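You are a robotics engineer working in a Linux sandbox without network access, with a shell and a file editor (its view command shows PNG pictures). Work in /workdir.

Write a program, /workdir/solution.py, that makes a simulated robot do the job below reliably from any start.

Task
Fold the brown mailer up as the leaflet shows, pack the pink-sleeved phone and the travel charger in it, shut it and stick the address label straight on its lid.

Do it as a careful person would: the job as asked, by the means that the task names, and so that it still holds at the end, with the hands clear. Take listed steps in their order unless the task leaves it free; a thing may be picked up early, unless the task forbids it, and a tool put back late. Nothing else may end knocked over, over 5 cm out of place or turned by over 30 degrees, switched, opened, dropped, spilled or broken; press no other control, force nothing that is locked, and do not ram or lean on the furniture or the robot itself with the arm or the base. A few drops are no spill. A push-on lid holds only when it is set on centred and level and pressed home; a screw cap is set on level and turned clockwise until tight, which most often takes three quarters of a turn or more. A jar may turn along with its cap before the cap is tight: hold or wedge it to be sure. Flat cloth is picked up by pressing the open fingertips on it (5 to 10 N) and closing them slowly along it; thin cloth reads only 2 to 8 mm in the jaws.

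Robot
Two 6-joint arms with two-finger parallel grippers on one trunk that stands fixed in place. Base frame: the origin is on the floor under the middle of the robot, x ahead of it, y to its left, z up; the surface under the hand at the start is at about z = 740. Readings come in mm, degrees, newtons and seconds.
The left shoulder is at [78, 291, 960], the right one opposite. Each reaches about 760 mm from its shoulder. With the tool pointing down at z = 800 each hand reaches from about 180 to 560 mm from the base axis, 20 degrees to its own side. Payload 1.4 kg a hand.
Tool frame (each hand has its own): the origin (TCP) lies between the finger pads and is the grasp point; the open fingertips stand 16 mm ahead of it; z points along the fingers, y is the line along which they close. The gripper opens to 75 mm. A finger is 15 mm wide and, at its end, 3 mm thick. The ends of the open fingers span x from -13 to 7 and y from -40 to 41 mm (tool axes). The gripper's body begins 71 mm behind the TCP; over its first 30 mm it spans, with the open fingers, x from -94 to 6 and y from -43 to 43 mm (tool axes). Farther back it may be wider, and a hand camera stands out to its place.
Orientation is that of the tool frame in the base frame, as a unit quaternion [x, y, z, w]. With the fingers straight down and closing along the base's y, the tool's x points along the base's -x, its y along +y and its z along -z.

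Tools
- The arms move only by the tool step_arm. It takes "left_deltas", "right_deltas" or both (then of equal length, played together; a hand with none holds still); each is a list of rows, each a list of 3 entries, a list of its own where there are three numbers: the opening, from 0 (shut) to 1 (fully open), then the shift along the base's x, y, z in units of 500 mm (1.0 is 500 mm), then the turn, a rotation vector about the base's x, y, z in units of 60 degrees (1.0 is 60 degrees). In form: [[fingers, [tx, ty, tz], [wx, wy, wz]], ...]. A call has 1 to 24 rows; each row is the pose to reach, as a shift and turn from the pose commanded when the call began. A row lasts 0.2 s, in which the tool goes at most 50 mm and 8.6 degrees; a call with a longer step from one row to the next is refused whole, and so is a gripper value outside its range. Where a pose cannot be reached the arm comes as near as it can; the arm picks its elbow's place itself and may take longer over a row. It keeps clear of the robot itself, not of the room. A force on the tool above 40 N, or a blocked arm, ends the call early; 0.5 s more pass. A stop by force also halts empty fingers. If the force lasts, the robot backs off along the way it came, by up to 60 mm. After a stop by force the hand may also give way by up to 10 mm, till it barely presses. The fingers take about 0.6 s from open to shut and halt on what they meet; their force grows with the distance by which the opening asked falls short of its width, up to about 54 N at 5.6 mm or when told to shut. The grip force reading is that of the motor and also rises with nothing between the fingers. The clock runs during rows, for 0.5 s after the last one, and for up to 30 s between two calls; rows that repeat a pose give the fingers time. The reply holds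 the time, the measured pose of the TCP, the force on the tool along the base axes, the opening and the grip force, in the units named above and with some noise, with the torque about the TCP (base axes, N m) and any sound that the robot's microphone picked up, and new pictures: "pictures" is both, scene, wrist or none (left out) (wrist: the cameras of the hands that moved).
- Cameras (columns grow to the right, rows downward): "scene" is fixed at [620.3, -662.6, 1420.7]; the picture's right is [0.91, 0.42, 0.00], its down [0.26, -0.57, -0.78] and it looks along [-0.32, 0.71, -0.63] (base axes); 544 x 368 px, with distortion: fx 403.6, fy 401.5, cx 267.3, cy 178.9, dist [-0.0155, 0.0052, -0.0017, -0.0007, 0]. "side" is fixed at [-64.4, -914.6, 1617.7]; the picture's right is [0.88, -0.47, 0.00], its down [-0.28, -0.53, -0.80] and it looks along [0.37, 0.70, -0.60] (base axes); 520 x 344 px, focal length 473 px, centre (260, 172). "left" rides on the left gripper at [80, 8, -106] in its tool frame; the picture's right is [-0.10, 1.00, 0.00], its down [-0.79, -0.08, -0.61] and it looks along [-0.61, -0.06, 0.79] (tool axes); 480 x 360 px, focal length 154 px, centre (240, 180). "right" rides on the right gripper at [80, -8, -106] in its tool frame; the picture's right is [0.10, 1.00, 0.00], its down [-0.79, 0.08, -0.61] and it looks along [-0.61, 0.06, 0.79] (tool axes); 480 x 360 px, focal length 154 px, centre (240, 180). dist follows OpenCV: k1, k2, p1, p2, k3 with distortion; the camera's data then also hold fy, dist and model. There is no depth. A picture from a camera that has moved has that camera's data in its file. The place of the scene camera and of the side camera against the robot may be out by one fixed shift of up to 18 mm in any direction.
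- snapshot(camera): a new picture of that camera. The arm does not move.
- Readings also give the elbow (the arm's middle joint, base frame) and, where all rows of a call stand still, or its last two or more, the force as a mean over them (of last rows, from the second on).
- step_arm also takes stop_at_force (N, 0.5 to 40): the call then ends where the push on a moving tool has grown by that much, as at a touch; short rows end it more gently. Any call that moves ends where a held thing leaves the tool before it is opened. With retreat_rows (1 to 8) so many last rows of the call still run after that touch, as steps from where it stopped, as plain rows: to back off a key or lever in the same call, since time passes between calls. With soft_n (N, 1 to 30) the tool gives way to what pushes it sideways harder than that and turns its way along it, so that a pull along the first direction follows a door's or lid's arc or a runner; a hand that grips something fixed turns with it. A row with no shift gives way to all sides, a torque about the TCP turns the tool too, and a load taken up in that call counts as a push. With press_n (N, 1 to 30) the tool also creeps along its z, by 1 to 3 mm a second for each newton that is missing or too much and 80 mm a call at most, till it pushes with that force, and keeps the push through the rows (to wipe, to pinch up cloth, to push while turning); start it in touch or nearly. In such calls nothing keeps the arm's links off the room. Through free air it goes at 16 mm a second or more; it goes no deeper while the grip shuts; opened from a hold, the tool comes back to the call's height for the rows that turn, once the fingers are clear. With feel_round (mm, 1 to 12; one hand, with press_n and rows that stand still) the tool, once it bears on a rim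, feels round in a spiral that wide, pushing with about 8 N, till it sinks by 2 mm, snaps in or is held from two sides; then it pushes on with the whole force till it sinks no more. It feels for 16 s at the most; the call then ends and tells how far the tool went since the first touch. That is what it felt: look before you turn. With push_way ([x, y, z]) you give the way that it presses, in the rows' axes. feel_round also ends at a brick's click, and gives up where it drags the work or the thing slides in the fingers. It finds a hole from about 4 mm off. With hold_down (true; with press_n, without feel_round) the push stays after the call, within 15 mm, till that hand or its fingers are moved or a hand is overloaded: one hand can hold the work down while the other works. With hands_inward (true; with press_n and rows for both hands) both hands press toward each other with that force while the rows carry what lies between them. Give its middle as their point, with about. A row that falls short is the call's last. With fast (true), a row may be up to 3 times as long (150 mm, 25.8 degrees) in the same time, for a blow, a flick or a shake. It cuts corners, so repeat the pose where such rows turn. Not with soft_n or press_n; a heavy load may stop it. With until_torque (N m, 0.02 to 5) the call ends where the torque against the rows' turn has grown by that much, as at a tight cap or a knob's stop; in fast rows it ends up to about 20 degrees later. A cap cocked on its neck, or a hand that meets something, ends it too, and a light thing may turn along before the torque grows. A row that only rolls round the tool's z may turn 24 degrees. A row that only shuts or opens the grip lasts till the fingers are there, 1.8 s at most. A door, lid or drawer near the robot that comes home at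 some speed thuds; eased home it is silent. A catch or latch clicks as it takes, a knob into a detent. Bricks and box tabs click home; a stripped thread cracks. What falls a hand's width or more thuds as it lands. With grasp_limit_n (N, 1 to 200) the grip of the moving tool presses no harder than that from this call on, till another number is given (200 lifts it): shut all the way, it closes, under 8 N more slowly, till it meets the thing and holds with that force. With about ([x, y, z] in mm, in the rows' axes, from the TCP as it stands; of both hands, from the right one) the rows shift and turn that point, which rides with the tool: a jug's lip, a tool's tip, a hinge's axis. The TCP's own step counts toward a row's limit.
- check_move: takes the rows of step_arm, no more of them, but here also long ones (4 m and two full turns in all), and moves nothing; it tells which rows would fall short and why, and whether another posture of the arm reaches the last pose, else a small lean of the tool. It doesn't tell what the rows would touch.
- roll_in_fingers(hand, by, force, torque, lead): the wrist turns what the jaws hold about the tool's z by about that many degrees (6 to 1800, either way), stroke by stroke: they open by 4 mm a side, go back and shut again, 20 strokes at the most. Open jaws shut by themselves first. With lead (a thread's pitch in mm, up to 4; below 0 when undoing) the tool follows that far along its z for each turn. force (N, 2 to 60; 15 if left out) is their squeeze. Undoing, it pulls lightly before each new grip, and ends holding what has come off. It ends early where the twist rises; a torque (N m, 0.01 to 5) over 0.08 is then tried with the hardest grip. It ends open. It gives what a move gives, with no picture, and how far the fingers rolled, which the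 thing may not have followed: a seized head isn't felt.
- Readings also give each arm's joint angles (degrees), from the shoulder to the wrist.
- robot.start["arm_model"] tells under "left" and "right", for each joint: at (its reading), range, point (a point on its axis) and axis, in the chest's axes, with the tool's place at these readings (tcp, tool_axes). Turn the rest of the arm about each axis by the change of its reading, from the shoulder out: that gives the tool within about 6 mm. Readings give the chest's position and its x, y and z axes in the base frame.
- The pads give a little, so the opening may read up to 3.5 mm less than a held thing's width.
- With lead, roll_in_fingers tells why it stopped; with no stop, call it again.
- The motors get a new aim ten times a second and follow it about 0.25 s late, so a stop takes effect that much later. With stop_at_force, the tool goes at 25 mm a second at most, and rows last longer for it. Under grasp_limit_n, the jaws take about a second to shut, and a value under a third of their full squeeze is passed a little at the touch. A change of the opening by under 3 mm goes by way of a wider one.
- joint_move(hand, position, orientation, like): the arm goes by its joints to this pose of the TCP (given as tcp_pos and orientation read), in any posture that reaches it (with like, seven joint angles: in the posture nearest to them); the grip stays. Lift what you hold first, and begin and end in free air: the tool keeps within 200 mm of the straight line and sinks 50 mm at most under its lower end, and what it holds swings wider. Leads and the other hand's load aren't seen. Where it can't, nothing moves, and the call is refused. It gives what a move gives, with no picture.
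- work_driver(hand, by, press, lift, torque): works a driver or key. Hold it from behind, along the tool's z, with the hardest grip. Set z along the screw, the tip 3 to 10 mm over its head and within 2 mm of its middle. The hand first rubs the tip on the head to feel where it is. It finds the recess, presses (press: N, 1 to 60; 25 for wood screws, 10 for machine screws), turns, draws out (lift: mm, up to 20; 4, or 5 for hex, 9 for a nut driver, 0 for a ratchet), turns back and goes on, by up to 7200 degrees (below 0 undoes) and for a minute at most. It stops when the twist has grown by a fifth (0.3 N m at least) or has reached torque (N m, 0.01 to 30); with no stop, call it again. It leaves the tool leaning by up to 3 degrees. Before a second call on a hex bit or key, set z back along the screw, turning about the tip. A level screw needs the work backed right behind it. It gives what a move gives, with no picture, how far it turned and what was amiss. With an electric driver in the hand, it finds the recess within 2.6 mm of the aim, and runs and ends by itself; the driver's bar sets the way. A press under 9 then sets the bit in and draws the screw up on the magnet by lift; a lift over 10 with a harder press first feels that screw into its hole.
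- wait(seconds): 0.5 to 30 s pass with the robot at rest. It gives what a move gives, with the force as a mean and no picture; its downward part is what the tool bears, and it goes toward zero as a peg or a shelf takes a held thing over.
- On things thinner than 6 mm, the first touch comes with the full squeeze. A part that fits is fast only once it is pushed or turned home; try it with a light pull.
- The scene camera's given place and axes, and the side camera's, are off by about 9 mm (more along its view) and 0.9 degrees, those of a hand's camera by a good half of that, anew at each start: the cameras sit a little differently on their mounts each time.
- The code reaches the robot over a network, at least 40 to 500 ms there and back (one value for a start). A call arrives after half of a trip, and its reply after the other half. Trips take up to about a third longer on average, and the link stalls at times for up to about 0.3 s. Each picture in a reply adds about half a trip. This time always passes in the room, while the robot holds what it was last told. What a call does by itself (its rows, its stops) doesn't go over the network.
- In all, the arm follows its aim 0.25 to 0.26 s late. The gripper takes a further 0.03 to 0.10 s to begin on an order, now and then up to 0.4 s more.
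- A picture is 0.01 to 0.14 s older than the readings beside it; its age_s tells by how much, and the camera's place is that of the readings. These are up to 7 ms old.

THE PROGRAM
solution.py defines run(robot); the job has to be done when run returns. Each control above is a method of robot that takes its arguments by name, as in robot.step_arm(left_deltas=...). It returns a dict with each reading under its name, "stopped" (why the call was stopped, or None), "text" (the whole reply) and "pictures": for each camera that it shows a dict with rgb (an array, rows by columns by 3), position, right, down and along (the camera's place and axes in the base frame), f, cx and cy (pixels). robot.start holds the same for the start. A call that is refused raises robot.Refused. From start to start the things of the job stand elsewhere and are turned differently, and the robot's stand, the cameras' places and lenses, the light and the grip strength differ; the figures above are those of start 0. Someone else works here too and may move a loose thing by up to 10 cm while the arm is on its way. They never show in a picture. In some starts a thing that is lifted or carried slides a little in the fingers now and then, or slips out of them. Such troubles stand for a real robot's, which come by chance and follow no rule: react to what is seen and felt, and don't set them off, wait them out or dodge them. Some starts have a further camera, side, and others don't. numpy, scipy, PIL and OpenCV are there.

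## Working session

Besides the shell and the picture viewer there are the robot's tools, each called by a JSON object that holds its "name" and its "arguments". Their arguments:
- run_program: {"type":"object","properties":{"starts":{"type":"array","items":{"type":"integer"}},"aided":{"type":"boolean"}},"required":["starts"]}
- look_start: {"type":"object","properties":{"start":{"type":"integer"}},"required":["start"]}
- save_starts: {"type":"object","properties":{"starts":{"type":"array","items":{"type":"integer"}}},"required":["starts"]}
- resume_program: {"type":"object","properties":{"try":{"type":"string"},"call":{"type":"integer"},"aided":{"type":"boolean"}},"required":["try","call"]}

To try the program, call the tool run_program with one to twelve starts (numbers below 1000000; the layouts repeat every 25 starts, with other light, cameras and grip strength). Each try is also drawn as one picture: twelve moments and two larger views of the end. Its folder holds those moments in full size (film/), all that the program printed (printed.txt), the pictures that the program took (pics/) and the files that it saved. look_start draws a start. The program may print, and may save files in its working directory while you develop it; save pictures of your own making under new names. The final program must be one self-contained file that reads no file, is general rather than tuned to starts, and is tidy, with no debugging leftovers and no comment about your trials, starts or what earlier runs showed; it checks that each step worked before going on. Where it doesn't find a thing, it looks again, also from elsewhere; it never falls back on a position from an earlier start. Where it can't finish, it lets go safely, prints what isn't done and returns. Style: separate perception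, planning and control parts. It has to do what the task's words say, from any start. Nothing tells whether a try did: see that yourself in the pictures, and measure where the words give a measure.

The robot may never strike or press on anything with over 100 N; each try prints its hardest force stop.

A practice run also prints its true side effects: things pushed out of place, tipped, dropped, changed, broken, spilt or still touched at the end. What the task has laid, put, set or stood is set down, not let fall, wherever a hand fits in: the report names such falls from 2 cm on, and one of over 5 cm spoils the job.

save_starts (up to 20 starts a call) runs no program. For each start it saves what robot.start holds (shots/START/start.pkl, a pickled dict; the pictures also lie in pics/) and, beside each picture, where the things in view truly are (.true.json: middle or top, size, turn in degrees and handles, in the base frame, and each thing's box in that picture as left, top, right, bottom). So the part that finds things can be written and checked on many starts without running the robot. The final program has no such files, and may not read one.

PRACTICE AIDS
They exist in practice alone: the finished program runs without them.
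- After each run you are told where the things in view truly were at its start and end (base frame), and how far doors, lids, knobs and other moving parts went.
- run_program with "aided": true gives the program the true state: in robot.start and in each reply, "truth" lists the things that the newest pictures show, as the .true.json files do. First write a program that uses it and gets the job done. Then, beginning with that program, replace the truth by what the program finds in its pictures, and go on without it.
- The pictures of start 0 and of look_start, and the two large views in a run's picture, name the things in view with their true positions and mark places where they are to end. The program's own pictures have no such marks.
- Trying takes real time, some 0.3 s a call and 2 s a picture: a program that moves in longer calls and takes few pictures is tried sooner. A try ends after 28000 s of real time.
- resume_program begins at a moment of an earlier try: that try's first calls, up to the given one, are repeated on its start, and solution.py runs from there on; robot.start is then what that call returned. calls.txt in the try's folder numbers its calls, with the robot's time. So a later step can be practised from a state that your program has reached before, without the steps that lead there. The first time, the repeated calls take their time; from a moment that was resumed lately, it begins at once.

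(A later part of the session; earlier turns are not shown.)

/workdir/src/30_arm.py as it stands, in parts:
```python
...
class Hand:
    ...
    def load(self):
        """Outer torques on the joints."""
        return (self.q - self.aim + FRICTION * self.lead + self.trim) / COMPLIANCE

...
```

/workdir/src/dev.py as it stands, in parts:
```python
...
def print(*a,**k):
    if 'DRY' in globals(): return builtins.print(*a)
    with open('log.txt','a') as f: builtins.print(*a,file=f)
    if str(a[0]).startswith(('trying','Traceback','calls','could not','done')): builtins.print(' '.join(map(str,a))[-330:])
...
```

```bash
cd /workdir; for s in 10 17 19 21 23 11 22 20; do echo "-- $s"; grep -E "^LOCK|SPOILT" runs/078_start$s/log.txt | cut -c1-420; done; for s in 16 24 0; do echo "-- $s"; grep -E "^LOCK|SPOILT" runs/078_start$s/log.txt | cut -c1-620 | head -3; done
```

```text
-- 10
SPOILT
LOCK left w:14.3/85.82/3.22/z17 4>7.5:8.4/91.89/3.11/z16 4>8.1:8.4/91.89/3.11/z16 4>8.7:9.1/91.83/2.97/z15 4>9.3:9.6/91.94/2.70/z13 4>9.9:10.4/90.40/3.03/z11 4>10.5:12.7/89.26/3.06/z11 14>10.5:11.1/89.79/3.05/z10 14>9.9:10.7/90.20/3.04/z10 14>9.3:10.2/90.62/3.04/z9 14>8.7:9.6/91.82/2.95/z9 14>8.1:8.9/91.89/2.86/z9 14>7.5:9.4/91.81/2.90/z9 4>7.5:8.8/91.91/2.90/z9 4>8.1:8.8/91.91/2.90/z9 4>8.7:9.4/91.90/2.87/z9 4>9.3:1
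LOCK left w:13.4/88.03/3.15/z9 4>7.5:8.6/91.98/3.08/z9 4>8.1:8.6/91.98/3.08/z9 4>8.7:9.3/91.90/2.59/z7 4>9.3:9.4/91.88/2.51/z8 4>9.9:9.4/91.87/2.47/z8 4>10.5:10.4/90.65/2.55/z7 14>10.5:10.4/90.64/2.51/z7 14>9.9:9.5/91.74/2.39/z7 14>9.3:9.5/91.93/2.34/z7 14>8.7:9.2/91.88/2.11/z7 open:22.4/90.65/2.19/z7 0
LOCK right w:13.6/86.14/3.21/z16 14>10.5:10.4/90.30/3.03/z15 14>9.9:9.2/91.79/2.87/z10 14>9.3:9.2/91.77/2.83/z9 14>8.7:9.7/91.73/2.36/z8 14>8.1:9.3/91.93/2.30/z8 14>7.5:8.6/91.93/2.30/z8 4>7.5:8.5/91.93/2.30/z8 4>8.1:8.5/91.93/2.30/z8 4>8.7:8.9/91.92/2.26/z7 open:21.7/90.69/2.35/z7 0
-- 17
LOCK left w:13.8/88.13/3.13/z9 4>7.5:8.8/91.85/3.04/z9 4>8.1:8.8/91.85/3.04/z9 4>8.7:9.2/91.93/2.97/z9 4>9.3:10.1/90.50/3.02/z8 4>9.9:9.4/91.58/2.87/z8 4>10.5:10.8/90.66/2.60/z8 14>10.5:10.8/91.55/2.44/z7 14>9.9:9.8/91.74/2.39/z7 14>9.3:9.6/91.72/2.33/z7 14>8.7:9.3/91.89/2.15/z7 open:22.1/90.66/2.24/z7 0
LOCK right w:14.2/84.87/3.26/z22 14>10.5:11.9/87.22/3.18/z22 14>9.9:9.0/91.85/3.01/z12 14>9.3:9.0/91.91/2.92/z7 14>8.7:9.0/91.88/2.82/z6 14>8.1:8.8/91.93/2.66/z6 14>7.5:9.3/91.81/2.60/z6 4>7.5:8.8/91.92/2.62/z6 4>8.1:8.8/91.92/2.62/z6 4>8.7:12.7/90.73/2.49/z5 4>9.3:9.8/91.93/2.34/z5 4>9.9:9.9/91.93/2.33/z5 4>10.5:10.7/91.02/2.39/z4 14>10.5:10.8/91.01/2.38/z4 14>9.9:9.8/91.51/2.31/z4 14>9.3:9.7/91.80/2.22/z5 open:22.1
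-- 19
SPOILT
LOCK left w:14.0/85.93/3.22/z16 14>10.5:10.9/89.38/3.04/z16 14>9.9:10.6/90.10/3.03/z12 14>9.3:10.1/90.52/3.05/z12 14>8.7:9.0/91.82/2.94/z12 14>8.1:9.0/91.81/2.90/z10 14>7.5:9.2/91.81/2.90/z10 4>7.5:9.2/91.91/2.89/z10 4>8.1:9.4/91.91/2.89/z10 4>8.7:9.4/91.81/2.93/z9 4>9.3:9.8/91.80/2.89/z7 4>9.9:9.6/91.83/2.68/z7 4>10.5:10.8/90.30/3.04/z7 14>10.5:11.2/90.19/3.04/z7 14>9.9:10.7/90.61/3.03/z6 14>9.3:9.4/91.79/2.87/z6 14
LOCK right w:13.5/87.72/3.18/z11 4>7.5:8.3/91.87/3.08/z11 4>8.1:8.3/91.87/3.08/z11 4>8.7:8.7/91.82/2.95/z9 4>9.3:9.5/91.84/2.71/z9 4>9.9:9.5/91.87/2.49/z8 4>10.5:10.8/91.73/2.36/z8 14>10.5:11.1/90.80/2.37/z8 14>9.9:9.7/91.71/2.30/z7 14>9.3:9.6/91.91/2.26/z7 open:21.6/90.68/2.29/z7 0
-- 21
LOCK left w:14.1/87.92/3.16/z9 4>7.5:8.5/91.96/3.04/z9 4>8.1:8.5/91.96/3.04/z9 4>8.7:9.0/91.88/2.81/z9 4>9.3:9.9/91.83/2.68/z8 4>9.9:10.1/91.25/2.47/z8 4>10.5:10.0/91.61/2.31/z8 14>10.5:10.1/90.98/2.26/z7 open:22.5/90.67/2.27/z7 0
LOCK right w:13.5/86.98/3.18/z13 14>10.5:10.1/90.41/3.04/z12 14>9.9:10.2/90.50/3.02/z10 14>9.3:9.2/91.87/2.80/z10 14>8.7:9.4/91.90/2.21/z9 open:22.4/90.67/2.27/z7 0
-- 23
LOCK left w:13.7/87.92/3.16/z8 14>10.5:10.7/90.09/3.04/z8 14>9.9:10.6/90.50/3.03/z7 14>9.3:9.1/91.80/2.89/z7 14>8.7:8.8/91.95/2.40/z6 14>8.1:9.2/91.82/2.28/z6 open:21.9/90.63/2.10/z6 0
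LOCK right w:11.5/88.25/3.11/z16 4>7.5:8.6/91.95/3.01/z14 4>8.1:8.6/91.95/3.01/z14 4>8.7:9.0/91.85/3.04/z13 4>9.3:9.0/91.90/2.88/z11 4>9.9:10.6/90.50/3.03/z11 4>10.5:11.1/90.19/3.04/z11 14>10.5:11.1/90.19/3.04/z11 14>9.9:10.2/90.50/3.02/z11 14>9.3:9.3/91.78/2.85/z8 14>8.7:9.2/91.81/2.91/z8 14>8.1:8.7/91.91/2.93/z7 14>7.5:8.9/91.80/2.89/z7 4>7.5:9.0/91.90/2.88/z7 4>8.1:8.4/91.91/2.90/z7 4>8.7:9.0/91.90/2.89/z6 4>9.3:9
-- 11
LOCK left w:14.1/86.46/3.22/z14 4>7.5:8.5/91.98/3.09/z14 4>8.1:8.5/91.98/3.09/z14 4>8.7:8.9/91.81/2.93/z12 4>9.3:9.3/91.90/2.90/z9 4>9.9:9.4/91.90/2.90/z7 4>10.5:10.6/90.50/3.03/z7 14>10.5:10.3/90.29/3.03/z7 14>9.9:9.7/91.51/2.95/z7 14>9.3:9.6/91.81/2.91/z7 14>8.7:8.5/91.89/2.85/z7 14>8.1:8.5/91.93/2.97/z7 14>7.5:8.7/91.84/2.99/z7 4>7.5:8.4/91.84/3.00/z7 4>8.1:8.4/91.84/3.00/z7 4>8.7:8.5/91.90/2.88/z7 4>9.3:9.5/91.90
LOCK left w:14.2/86.14/3.22/z14 4>7.5:8.4/91.88/3.10/z14 4>8.1:8.4/91.88/3.10/z14 4>8.7:9.3/91.83/2.98/z12 4>9.3:9.6/91.88/2.84/z11 4>9.9:9.6/91.93/2.68/z10 4>10.5:10.5/90.71/2.74/z9 14>10.5:10.5/90.70/2.73/z9 14>9.9:9.4/91.92/2.63/z8 14>9.3:9.3/91.81/2.62/z8 14>8.7:9.4/91.90/2.57/z7 14>8.1:8.4/91.90/2.58/z7 14>7.5:9.1/91.89/2.55/z7 4>7.5:8.2/92.00/2.57/z7 4>8.1:8.2/92.00/2.57/z7 4>8.7:8.3/92.00/2.54/z7 4>9.3:9.4/91.
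LOCK right w:13.7/90.30/3.04/z11 14>10.5:10.9/90.29/3.03/z11 14>9.9:10.6/90.51/3.04/z10 14>9.3:9.6/91.83/2.68/z10 14>8.7:9.4/91.82/2.29/z8 open:22.2/90.70/2.37/z7 0
-- 22
LOCK left w:14.4/85.10/3.24/z12 14>10.5:10.6/90.74/2.13/z11 open:21.6/90.73/2.07/z7 0
LOCK right w:14.0/85.95/3.21/z13 4>7.5:8.4/91.90/3.15/z12 4>8.1:8.4/91.90/3.15/z12 4>8.7:12.5/90.50/3.02/z11 4>9.3:9.2/91.90/2.88/z8 4>9.9:10.4/90.50/3.03/z8 4>10.5:10.6/90.40/3.02/z8 14>10.5:10.7/90.40/3.02/z7 14>9.9:10.4/90.71/3.03/z7 14>9.3:9.1/91.89/2.85/z7 14>8.7:9.3/91.90/2.90/z7 14>8.1:8.5/91.90/2.89/z7 14>7.5:9.1/91.90/2.88/z7 4>7.5:9.0/91.80/2.88/z7 4>8.1:8.5/92.00/2.88/z7 4>8.7:9.3/91.91/2.90/z7 4>9.3:9.1/9
-- 20
LOCK left w:13.8/87.72/3.18/z11 14>10.5:10.6/90.50/3.02/z10 14>9.9:9.5/91.78/2.53/z10 14>9.3:9.5/91.83/2.35/z8 14>8.7:9.1/91.88/2.12/z8 open:22.4/90.75/2.15/z8 0
LOCK right w:13.5/87.62/3.18/z10 4>7.5:8.5/91.84/3.01/z10 4>8.1:8.5/91.84/3.01/z10 4>8.7:10.3/90.61/3.04/z8 4>9.3:9.4/91.86/2.79/z8 4>9.9:9.5/91.81/2.62/z8 4>10.5:10.7/90.87/2.61/z8 14>10.5:10.7/90.66/2.59/z8 14>9.9:9.8/91.66/2.47/z8 14>9.3:9.5/91.84/2.37/z8 14>8.7:8.6/91.99/2.13/z7 open:21.8/90.67/2.26/z7 0
-- 16
SPOILT
LOCK left w:13.3/87.54/4.30/z10 4>7.5:8.1/91.88/3.95/z9 4>8.1:8.1/91.88/3.95/z9 4>8.7:8.9/91.77/3.95/z9 4>9.3:9.5/91.46/3.95/z9 4>9.9:9.9/91.10/4.04/z9 4>10.5:10.8/90.18/4.08/z9 14>10.5:8.9/91.80/4.00/z9 14>9.9:9.9/90.70/4.06/z9 14>9.3:9.4/91.86/3.93/z9 14>8.7:9.4/91.76/3.93/z9 14>8.1:8.5/91.88/3.96/z9 14>7.5:9.1/91.88/3.95/z8 4>7.5:9.2/91.77/3.95/z8 4>8.1:9.2/91.90/3.80/z8 4>8.7:9.4/90.87/4.00/z8 4>9.3:9.3/91.65/3.91/z8 4>9.9:9.1/91.88/3.95/z8 4>10.5:10.7/90.15/4.03/z9 14>10.5:9.2/91.66/3.93/z9 14>9.9:10.0/90.86/3.99/z8 14>9.3:8.4/91.86/3.92/z8 14>8.7:9.1/91.86/3.93/z9 14>8.1:8.3/91.88/3.96/z9 14>7.5:8.9/91.76/3
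LOCK left w:14.4/142.35/79.63/z10 4>7.5:7.7/142.35/79.63/z9 4>8.1:8.4/142.35/79.63/z9 4>8.7:9.6/142.35/79.63/z8 4>9.3:8.8/142.35/79.63/z8 4>9.9:8.9/142.35/79.63/z8 4>10.5:10.2/142.35/79.63/z8 14>10.5:10.2/142.35/79.63/z8 14>9.9:10.2/142.35/79.63/z8 14>9.3:9.1/142.35/79.63/z8 14>8.7:8.9/142.35/79.63/z8 14>8.1:8.3/142.35/79.63/z8 14>7.5:6.7/142.35/79.63/z8 4>7.5:6.7/142.35/79.63/z8 4>8.1:7.4/142.35/79.63/z8 4>8.7:9.1/142.35/79.63/z8 4>9.3:10.0/142.35/79.63/z8 4>9.9:10.1/142.35/79.63/z8 4>10.5:10.1/142.35/79.63/z8 14>10.5:10.1/142.35/79.63/z8 14>9.9:10.1/142.45/79.66/z8 14>9.3:10.1/142.45/79.66/z8 14>8.7:8.1/142.45/
-- 24
LOCK left w:14.2/86.80/3.27/z12 14>10.5:12.0/89.45/3.29/z12 14>9.9:9.6/91.55/3.05/z10 14>9.3:9.5/91.54/3.03/z9 14>8.7:9.4/91.86/3.07/z9 14>8.1:8.7/91.88/3.09/z9 14>7.5:8.8/91.90/3.14/z9 4>7.5:8.8/91.90/3.14/z9 4>8.1:8.8/91.90/3.14/z9 4>8.7:8.7/91.89/3.11/z9 4>9.3:8.7/91.84/2.99/z9 4>9.9:9.5/91.56/3.08/z9 4>10.5:10.7/90.21/3.08/z9 14>10.5:9.1/91.85/3.01/z8 14>9.9:9.4/91.86/3.05/z9 14>9.3:9.3/91.87/3.08/z9 14>8.7:12.7/89.21/3.21/z8 14>8.1:8.8/91.87/3.07/z8 14>7.5:8.6/91.86/3.06/z8 4>7.5:8.5/91.86/3.06/z8 4>8.1:8.5/91.86/3.06/z8 4>8.7:9.4/91.77/3.08/z9 4>9.3:9.3/91.86/3.06/z9 4>9.9:10.2/91.23/3.04/z9 4>10.5:10.6/90.
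LOCK left w:13.7/87.21/3.47/z11 14>10.5:10.6/90.77/3.18/z9 14>9.9:12.9/88.11/3.36/z9 14>9.3:12.8/89.05/3.33/z8 14>8.7:9.0/91.88/3.09/z9 14>8.1:8.7/91.88/3.10/z9 14>7.5:8.7/91.87/3.08/z9 4>7.5:8.7/91.87/3.08/z9 4>8.1:8.7/91.87/3.08/z9 4>8.7:8.9/91.87/3.08/z8 4>9.3:8.5/91.87/3.08/z9 4>9.9:9.9/91.57/3.09/z8 4>10.5:10.9/90.33/3.13/z8 14>10.5:10.0/91.05/3.11/z8 14>9.9:21.7/83.98/3.77/z9 14>9.3:9.1/91.84/3.00/z9 14>8.7:9.4/91.84/3.00/z8 14>8.1:8.6/91.87/3.08/z8 14>7.5:8.6/91.95/3.00/z9 4>7.5:8.5/91.85/3.01/z9 4>8.1:8.5/91.95/3.02/z8 4>8.7:9.3/91.86/3.06/z8 4>9.3:9.2/91.86/3.06/z8 4>9.9:10.3/91.33/3.03/z8 4>10.5:10.6/90
LOCK left w:14.1/86.80/3.54/z11 14>10.5:11.0/90.56/3.13/z11 14>9.9:9.3/91.87/3.08/z9 14>9.3:12.4/89.46/3.31/z9 14>8.7:9.0/91.78/3.11/z9 14>8.1:8.8/91.87/3.07/z8 14>7.5:8.7/91.88/3.09/z9 4>7.5:8.6/91.88/3.09/z9 4>8.1:8.6/91.88/3.10/z9 4>8.7:10.8/90.63/3.09/z9 4>9.3:9.3/91.90/3.15/z9 4>9.9:10.5/91.16/3.09/z8 4>10.5:8.4/91.86/3.04/z8 14>10.5:10.2/90.96/3.15/z8 14>9.9:9.7/91.47/3.13/z8 14>9.3:12.4/89.55/3.27/z9 14>8.7:9.4/91.65/3.04/z8 14>8.1:8.9/91.79/3.14/z8 14>7.5:8.7/91.87/3.07/z8 4>7.5:8.7/91.77/3.08/z8 4>8.1:8.5/91.87/3.08/z8 4>8.7:8.5/91.87/3.08/z9 4>9.3:9.5/91.75/3.04/z8 4>9.9:10.1/91.25/3.10/z9 4>10.5:10.3/9
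-- 0
LOCK left w:14.3/86.30/3.36/z11 4>7.5:9.3/91.87/3.08/z11 4>8.1:8.4/91.88/3.09/z11 4>8.7:8.5/91.90/3.15/z10 4>9.3:9.4/91.79/3.14/z10 4>9.9:9.4/91.79/3.15/z10 4>10.5:10.8/90.17/3.25/z9 14>10.5:10.9/89.97/3.27/z9 14>9.9:10.2/91.00/3.23/z9 14>9.3:8.9/91.89/3.11/z9 14>8.7:9.5/91.18/3.17/z9 14>8.1:8.9/91.89/3.13/z9 14>7.5:8.7/91.90/3.16/z9 4>7.5:8.6/91.90/3.16/z9 4>8.1:8.6/91.90/3.16/z9 4>8.7:8.7/91.90/3.15/z9 4>9.3:9.7/91.60/3.17/z9 4>9.9:10.2/90.70/3.26/z9 4>10.5:10.6/90.89/3.22/z9 14>10.5:10.8/90.08/3.27/z9 14>9.9:10.8/90.26/3.20/z9 14>9.3:9.8/91.39/3.17/z8 14>8.7:9.2/91.90/3.16/z9 14>8.1:8.6/91.89/3.14/z8 14>7.5:8.
LOCK left w:14.1/86.98/3.69/z10 4>7.5:8.7/91.86/3.30/z10 4>8.1:8.7/91.86/3.30/z10 4>8.7:8.7/91.86/3.31/z9 4>9.3:9.3/91.66/3.31/z9 4>9.9:9.7/91.46/3.33/z9 4>10.5:11.0/90.24/3.39/z8 14>10.5:10.4/90.92/3.28/z8 14>9.9:9.4/91.64/3.27/z8 14>9.3:9.4/91.64/3.28/z8 14>8.7:12.3/90.01/3.35/z8 14>8.1:8.4/91.84/3.26/z7 14>7.5:8.4/91.93/3.24/z7 4>7.5:8.3/91.93/3.24/z7 4>8.1:8.3/91.93/3.24/z7 4>8.7:8.5/91.94/3.25/z7 4>9.3:9.4/91.83/3.25/z7 4>9.9:10.5/90.84/3.33/z7 4>10.5:10.7/90.83/3.32/z7 14>10.5:10.7/90.22/3.35/z7 14>9.9:10.1/91.03/3.30/z7 14>9.3:9.3/91.84/3.26/z7 14>8.7:9.3/91.85/3.28/z7 14>8.1:9.1/91.84/3.26/z7 14>7.5:8.6/9
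LOCK left w:13.8/86.81/3.78/z12 4>7.5:8.3/91.80/3.40/z11 4>8.1:8.3/91.80/3.40/z11 4>8.7:9.0/91.88/3.34/z11 4>9.3:9.2/91.81/3.42/z10 4>9.9:10.0/91.16/3.36/z9 4>10.5:10.5/90.45/3.40/z8 14>10.5:10.7/90.14/3.42/z8 14>9.9:10.3/90.95/3.36/z8 14>9.3:9.4/91.86/3.30/z8 14>8.7:9.5/91.86/3.30/z8 14>8.1:9.2/91.87/3.32/z8 14>7.5:9.1/91.85/3.27/z8 4>7.5:9.0/91.84/3.27/z8 4>8.1:8.4/91.95/3.27/z8 4>8.7:9.3/91.85/3.29/z7 4>9.3:8.6/91.87/3.32/z8 4>9.9:9.8/91.76/3.31/z8 4>10.5:10.7/90.14/3.41/z7 14>10.5:10.1/90.76/3.39/z7 14>9.9:10.2/91.36/3.35/z7 14>9.3:8.7/91.86/3.30/z7 14>8.7:8.6/91.95/3.27/z7 14>8.1:8.6/91.86/3.31/z7 14>7.5:9.0
```

```bash
cd /workdir; for s in 16 24 0; do echo "-- $s"; awk '/== fold the side/{f=1} f' runs/078_start$s/log.txt | head -19 | sed -E 's/ F\[[^]]*\]//' | cut -c1-170; done; cat > t55.py <<'E'
import pickle,sys,glob,numpy as np
for s in sys.argv[2:]:
    L=pickle.load(open(f'runs/{int(sys.argv[1]):03d}_start{s}/log.pkl','rb'));T={};out=[];last=None;k=0
    for e in L:
        now={t['name'][13:]:t.get('now') for t in e['o'].get('truth') or []};T.update(now)
        if e['tag']=='near' and last!='near': k=0
        k+=1;last=e['tag']
        if e['tag']=='near' and k==4: out.append('f%s b%s top%s/%s'%(now.get('front wall'),now.get('back wall'),now.get('left wall top'),now.get('right wall top')))
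    print(s,out[:4])
E
python3 t55.py 78 10 17 19 21 23 11 22 20 16 24 0
```

```text
-- 16
== fold the side walls t=726
pinch r[44.9 -57.4 47.8] e[-0.1 0.7 0.2] g3 | 394,39,742 -90 t0 lid=1 bw=82 lbe=90 fw=90
carried r[47.6 -56.8 47.3] e[2.6 1.3 -0.3] g3 | 393,56,742 -91 t0 bw=80
FIT#282 [401.2 62.1 -90.4] in586 sh0.97 fo0.75 d[8.2 6.1 0.6] fw=76(84) rlw=0(-8)
edge l[-204.6 -7.7 4.2] e[-7.3 -4. 1.7] g45 | 393,56,741 -91 t0 fw=84
lifted l[-156.2 -6.8 86.9] e[5.7 -2.5 -2.9] g44 | low=36 lwt=12 liw=11
up l[-144.2 -7.3 88.8] e[2.6 -1.9 2.6] g74 | 394,56,741 -91 t0 low=78 lwt=8 liw=7
over l[-105.7 -16.1 86. ] e[-1.4 0.2 -0. ] g74 | lbe=94 low=91 lwt=19 liw=13 lfe=96
level l[-79.5 -15.7 39.1] e[-0.5 0.7 0.3] g75 | lwt=69 liw=28
near l[-86.2 -17.8 22.1] e[2.9 7.3 4.3] g26 | lwt=74 liw=84 lfe=90
  #301 step_arm stopped in row 2 (left hand): the held thing left the tool; the commanded pose is now the measured one
SPOILT
FIT#310 [400.3 61.3 -90. ] in578 sh0.91 fo0.74 d[6.3 4.3 1. ] fw=78(84) low=53(52) lwt=46(41) liw=64(59) rlw=0(-8)
  #314 step_arm stopped in row 6 (left hand): the held thing left the tool; the commanded pose is now the measured one
again l[-76.8 -22.9 55.9] e[0.3 -0.2 0.8] g52 | 394,57,741 -91 t0 bw=82 lbe=90 lwt=30 liw=60
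astride l[-73.6 -20.1 42.9] e[3.8 1.3 2. ] g58 | low=88 lwt=37 liw=71
near l[-89.4 -22.9 20.6] e[-0.3 2.3 2.8] g25 | lwt=58 liw=103
LOCK left w:13.3/87.54/4.30/z10 4>7.5:8.1/91.88/3.95/z9 4>8.1:8.1/91.88/3.95/z9 4>8.7:8.9/91.77/3.95/z9 4>9.3:9.5/91.46/3.95/z9 4>9.9:9.9/91.10/4.04/z9 4>10.5:10.8/90.18/
FIT#353 [401.8 61.3 -90.2] in539 sh0.92 fo0.71 d[7.8 4.3 0.8] fw=77(83) low=52(52) lwt=46(29) liw=64(72) rlw=0(-8)
-- 24
== fold the side walls t=775
pinch r[44.8 -59.2 47.3] e[-0.2 -1.1 -0.3] g2 | 406,-2,742 -90 t0 fw=90 bw=82 lid=1
carried r[46.3 -57.4 48. ] e[1.3 0.7 0.4] g2 | 404,8,742 -90 t0 
FIT#320 [401.6 0. -91.1] in570 sh0.94 fo0.75 d[-2.4 -9. -1.1] fw=78(83)
edge l[-199.7 -6.2 5.6] e[-2.4 -2.6 3.2] g44 | 404,9,741 -90 t0 fw=83 lbe=90
lifted l[-152.9 -7.2 89.5] e[8.9 -3. -0.4] g44 | 404,8,741 -90 t0 liw=11 lwt=12 low=39
up l[-143.8 -7. 87.2] e[3.1 -1.6 0.9] g75 | liw=6 lwt=7 low=79
over l[-106.5 -17. 82.8] e[-2.2 -0.7 -3.2] g75 | liw=13 lwt=20 lfe=104 low=92 lbe=101 bw=81
level l[-78.7 -15. 41.2] e[0.4 1.4 2.5] g75 | liw=16 lwt=77
near l[-86.7 -15.5 25. ] e[2.4 9.7 7.2] g26 | liw=85 lwt=72 lfe=92 low=90 lbe=93
  #345 step_arm stopped in row 7 (left hand): the held thing left the tool; the commanded pose is now the measured one
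LOCK left w:14.2/86.80/3.27/z12 14>10.5:12.0/89.45/3.29/z12 14>9.9:9.6/91.55/3.05/z10 14>9.3:9.5/91.54/3.03/z9 14>8.7:9.4/91.86/3.07/z9 14>8.1:8.7/91.88/3.09/z9 14>7.5:8.
FIT#375 [402.1 -1.1 -91. ] in535 sh0.92 fo0.74 d[ -1.9 -10.1 -1. ] low=54(52) lwt=46(42) liw=64(67)
again l[-78.3 -22.6 55.6] e[-1.1 0. 0.4] g53 | 404,9,741 -90 t0 liw=67 lwt=42 bw=82
astride l[-76. -19.8 41.2] e[1.3 1.6 0.3] g57 | liw=69 lfe=89 low=87 lbe=90
near l[-90.5 -23. 18.4] e[-1.4 2.2 0.6] g28 | liw=99 lwt=62 low=89
  #388 step_arm stopped in row 6 (left hand): the held thing left the tool; the commanded pose is now the measured one
LOCK left w:13.7/87.21/3.47/z11 14>10.5:10.6/90.77/3.18/z9 14>9.9:12.9/88.11/3.36/z9 14>9.3:12.8/89.05/3.33/z8 14>8.7:9.0/91.88/3.09/z9 14>8.1:8.7/91.88/3.10/z9 14>7.5:8.
FIT#418 [402.9 -1.3 -91.1] in533 sh0.93 fo0.74 d[-2.1 -9.3 -1.1] low=54(52) lwt=46(42) liw=64(68)
-- 0
== fold the side walls t=707
pinch r[46.4 -59.9 46.9] e[1.4 -1.8 -0.6] g2 | 389,41,742 -88 t0 lid=1 bw=82 fw=90
carried r[45.6 -58.2 47.1] e[0.6 -0.1 -0.5] g2 | 396,62,742 -90 t0 bw=81
FIT#276 [401.7 61.3 -89.8] in437 sh0.81 fo0.61 d[ 5.7 -0.7 0.2] rlw=0(-6)
edge l[-202.5 -6.2 2.8] e[-5.2 -2.5 0.3] g45 | 396,62,741 -90 t0 lbe=89 fw=82
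lifted l[-153.6 -8.2 87.3] e[8.2 -4. -2.5] g45 | low=39 lwt=10 liw=10
up l[-143.2 -7.9 87.6] e[3.7 -2.5 1.4] g73 | low=77 lwt=8 liw=7
over l[-104.2 -15. 86.3] e[0.1 1.3 0.3] g73 | 397,62,741 -90 t0 lbe=99 low=92 lwt=17 liw=13 lfe=100
level l[-77.6 -13.7 41.3] e[1.4 2.6 2.5] g73 | lwt=73 liw=18
near l[-86.1 -18. 23.5] e[3. 7.2 5.6] g26 | 396,62,741 -90 t0 lbe=93 liw=85 lfe=93
  #293 step_arm stopped in row 2 (left hand): the held thing left the tool; the commanded pose is now the measured one
  #305 step_arm stopped in row 7 (left hand): the held thing left the tool; the commanded pose is now the measured one
LOCK left w:14.3/86.30/3.36/z11 4>7.5:9.3/91.87/3.08/z11 4>8.1:8.4/91.88/3.09/z11 4>8.7:8.5/91.90/3.15/z10 4>9.3:9.4/91.79/3.14/z10 4>9.9:9.4/91.79/3.15/z10 4>10.5:10.8/9
FIT#329 [407.1 62.6 -90.8] in450 sh0.83 fo0.62 d[10.1 0.6 -0.8] low=58(52) lwt=46(41) liw=64(67) rlw=0(-6)
again l[-74. -22.7 56.6] e[3.2 -0.1 1.4] g52 | 397,62,741 -90 t0 lbe=91 bw=82 lwt=41 liw=67 lfe=91
astride l[-74.6 -20.6 41.9] e[2.8 0.8 1. ] g58 | lbe=89 low=83 lwt=43 liw=69
near l[-86.1 -22. 18.2] e[3. 3.2 0.3] g27 | low=89 lwt=61 liw=99
  #348 step_arm stopped in row 7 (left hand): the held thing left the tool; the commanded pose is now the measured one
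LOCK left w:14.1/86.98/3.69/z10 4>7.5:8.7/91.86/3.30/z10 4>8.1:8.7/91.86/3.30/z10 4>8.7:8.7/91.86/3.31/z9 4>9.3:9.3/91.66/3.31/z9 4>9.9:9.7/91.46/3.33/z9 4>10.5:11.0/90.2
10 ['f84.3 b85.4 top53.2/None', 'f84.1 b85.1 top68.0/1.0', 'f84.0 b84.4 top68.3/0.8', 'f84.3 bNone top83.0/69.2']
17 ['f84.3 b85.1 top69.0/0.8', 'f84.9 bNone top83.4/69.7']
19 ['f86.2 b85.3 top53.2/1.0', 'f85.9 b84.9 top68.8/0.9', 'f85.6 bNone top83.3/68.4']
21 ['f85.9 b86.2 top68.9/1.0', 'f86.0 bNone top83.0/69.4']
23 ['f86.4 b85.6 top69.4/0.9', 'f86.1 bNone top83.5/69.2']
11 ['f88.8 b84.2 top68.4/0.8', 'f88.3 b83.5 top68.2/0.6', 'f86.9 bNone top83.3/69.4']
22 ['f85.6 b85.5 top77.5/0.9', 'f85.6 bNone top84.3/67.9']
20 ['f84.8 b84.9 top69.4/1.0', 'f84.9 bNone top84.0/69.1']
16 ['f83.7 b82.4 top41.3/None', 'f83.4 b82.4 top60.1/0.8', 'f83.2 b84.4 top10.3/1.0', 'f84.1 b84.2 top14.3/1.0']
24 ['f82.6 b82.6 top69.0/0.9', 'f82.5 b82.6 top67.7/0.8', 'f82.5 b82.5 top68.3/0.6', 'f82.5 b82.5 top67.7/0.6']
0 ['f82.5 b82.5 top68.3/0.9', 'f82.3 b82.4 top66.5/0.7', 'f82.2 b82.3 top65.5/0.7', 'f82.3 b82.4 top66.9/0.6']
```

```bash
cd /workdir; cat > t56.py <<'E'
import pickle,sys,glob,numpy as np
L=pickle.load(open(f'runs/{int(sys.argv[1]):03d}_start{sys.argv[2]}/log.pkl','rb'))
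for w in sys.argv[4:]:
    last=-9;s=''
    for e in L[:int(sys.argv[3])]:
        for t in e['o'].get('truth') or []:
            if t['name'][13:]==w and abs(t['now']-last)>0.7: last=t['now'];s+=' %d%s:%.1f'%(e['n'],e['tag'][:2],last)
    print(w,s)
E
python3 t56.py 78 0 300 'front wall' 'back wall' 'left back ear'; python3 t56.py 78 22 300 'front wall' 'back wall' 'left back ear'; grep -E "^round" runs/078_start0/log.txt | tail -22 | sed -E 's/ F\[[^]]*\]//' | cut -c1-120
```

```text
front wall  12:0.0 132pi:42.1 133cr:18.3 134cr:12.7 136cr:11.5 137cr:33.2 138ro:47.6 139ro:61.4 140ro:29.2 142ro:55.6 143ro:70.6 144ro:74.0 145ro:82.8 146ro:93.5 147ro:103.1 148ro:115.3 149ro:129.0 150ro:138.6 151ro:144.8 152ro:147.5 153ro:148.3 154ro:81.4 162ro:88.9 164ca:81.4 219ro:89.7 221ca:81.4 226ca:89.6 232ea:81.7 237ea:89.7 243ea:81.8 271ea:89.8 273ca:81.8 296ne:82.5
back wall  0:-0.0 179pi:60.1 180cr:24.2 181cr:16.8 183cr:30.8 184ro:46.0 185ro:61.8 186ro:70.9 187ro:30.1 191ro:44.9 197ro:58.9 199ro:56.0 200ro:68.0 201ro:79.7 202ro:87.1 203ro:124.4 204ro:136.9 205ro:138.6 206ro:140.0 207ro:141.4 211ro:84.1 219ro:81.2 220pi:80.0 226ca:78.3 237ea:77.0 250cl:87.8 251be:86.5 258ea:84.5 259ea:86.5 262be:85.3 270ea:84.4 271ea:82.4 272pi:80.7 292le:81.7 294ne:82.4
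left back ear  0:0.0 149ro:0.9 204ro:-2.7 205ro:-4.8 206ro:-6.9 207ro:-9.7 208ro:-15.0 209ro:-21.2 210ro:-23.8 211ro:-9.3 262be:172.0 263ea:89.2 289up:99.1 292le:93.0 293ne:89.3
front wall  10:0.0 141pi:42.4 142cr:18.6 143cr:13.0 145cr:11.4 146cr:32.6 147ro:46.1 148ro:60.0 149ro:28.9 151ro:54.1 152ro:69.7 153ro:75.0 154ro:84.3 155ro:94.6 156ro:103.4 157ro:112.4 158ro:123.5 159ro:135.5 160ro:143.6 161ro:147.3 162ro:149.5 163ro:152.4 164ro:85.4 172ro:89.4 173pi:88.2 174ca:85.4 233ro:88.7 235ca:85.4 240ca:88.7 241ca:89.7 246ea:85.7 251ea:89.0 252ea:90.0 257ea:85.9 285ea:89.6 287ca:85.9
back wall  0:-0.0 191pi:60.3 192cr:24.7 193cr:17.3 195cr:30.9 196ro:45.4 197ro:60.7 198ro:70.2 199ro:30.2 203ro:45.4 204ro:60.0 210ro:59.1 211ro:57.4 212ro:67.5 213ro:78.5 214ro:87.6 215ro:122.8 216ro:137.5 217ro:139.4 218ro:140.7 219ro:142.4 220ro:144.2 221ro:145.6 222ro:146.5 225ro:85.8 233ro:84.6 234pi:83.0 240ca:82.3 251ea:81.3 262ea:87.3 265be:85.3 273ea:87.3 276be:85.8 286pi:83.3
left back ear  0:0.0 158ro:0.9 212ro:-0.2 216ro:-3.2 217ro:-6.2 218ro:-8.4 219ro:-11.9 220ro:-16.1 221ro:-19.5 222ro:-23.4 223ro:-24.6 225ro:-10.7 276be:172.0 277ea:90.6
round 155/158 ff 8.6 lag 2 r[45.7 -10. 27.8] e[5.5 -6.9 -1.2] g0 | rfe=-34 lfe=-33
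round 34/32 ff 2.2 lag -4 r[127. 171.7 64.2] e[1.4 -4.7 2.3] g0 | bw=31 rlw=4 rbe=10
round 53/52 ff 2.1 lag -2 r[126.5 142.5 97.2] e[1.5 -3.6 -1. ] g0 | lid=4 bw=46 rlw=10
round 71/71 ff 2.0 lag -1 r[126.2 105.1 118.1] e[1.8 -2.3 -3. ] g0 | lid=6 bw=62 rlw=14
round 81/80 ff 2.0 lag -2 r[126.9 84.6 123.5] e[2.7 -2.3 -3.7] g0 | bw=71
round 52/52 ff 1.8 lag 1 r[127.2 148.7 99.7] e[2.1 2.5 1.4] g0 | 384,41,744 -99 t1 lid=2 bw=45 rlw=5
round 70/70 ff 1.8 lag 1 r[126.5 111.2 122.4] e[2. 1.5 2.2] g0 | lid=4 rlw=10
round 88/88 ff 1.8 lag 0 r[126.2 68.4 128.4] e[2.3 0.2 -1.3] g0 | 384,41,743 -99 t1 lid=6 rlw=14
round 107/106 ff 1.8 lag -3 r[124.6 24. 123.5] e[1.1 -2.5 -2.6] g0 | 384,41,742 -100 t0 rlw=12
round 120/119 ff 1.8 lag -2 r[125.3 -2.1 114.4] e[1.9 -1.2 -2. ] g0 | 384,41,742 -100 t1 row=-2
round 131/130 ff 1.7 lag -3 r[124.9 -23.9 101.4] e[1.9 -1.8 -2.4] g0 | 384,41,743 -100 t1 rbe=6 lwt=2
round 73/78 ff 4.5 lag 5 r[83.8 77.3 49.4] e[5.8 5.6 3.1] g0 | 384,42,745 -100 t2 lid=-2 bw=68 rlw=-2 rbe=14 low=2 row=-
round 84/91 ff 5.1 lag 7 r[84. 67.8 51.5] e[6. 6.6 2.9] g0 | lid=-4 bw=80 rlw=-10
round 91/102 ff 5.9 lag 10 r[84.9 61.7 49.7] e[6.9 9.6 1. ] g0 | 384,42,743 -100 t1 bw=87 rlw=-17
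round 125/109 ff 7.1 lag -13 r[80.7 35. 41.5] e[ 2.7 -11.4 -6.3] g0 | 383,42,742 -100 t0 bw=124 rlw=-6 rbe=4 low=0
round 138/137 ff 5.7 lag -1 r[80.2 25.5 36.3] e[2.2 -0.4 -1.3] g0 | lbe=-3 bw=137 rbe=-2
round 140/150 ff 5.6 lag 8 r[78.9 25.3 34.8] e[0.9 6.8 5. ] g0 | 383,42,741 -100 t0 lbe=-5 bw=139 rbe=-4
round 141/152 ff 7.0 lag 9 r[78.5 24.9 34.2] e[0.5 7.3 5.8] g0 | lbe=-7 rbe=-7
round 142/153 ff 8.9 lag 8 r[78.6 24.1 33.4] e[0.6 7. 5.7] g0 | lbe=-10 bw=141 rbe=-10
round 144/154 ff 11.3 lag 7 r[78.5 22.6 32.2] e[0.5 5.9 5.2] g0 | lbe=-15 rbe=-16
round 148/156 ff 14.1 lag 6 r[79.1 19.4 30.8] e[1.1 3.6 5.1] g0 | lbe=-21 rbe=-22
round 148/156 ff 16.0 lag 6 r[78.9 19.5 31. ] e[0.9 3.7 5.4] g0 | lbe=-24
```

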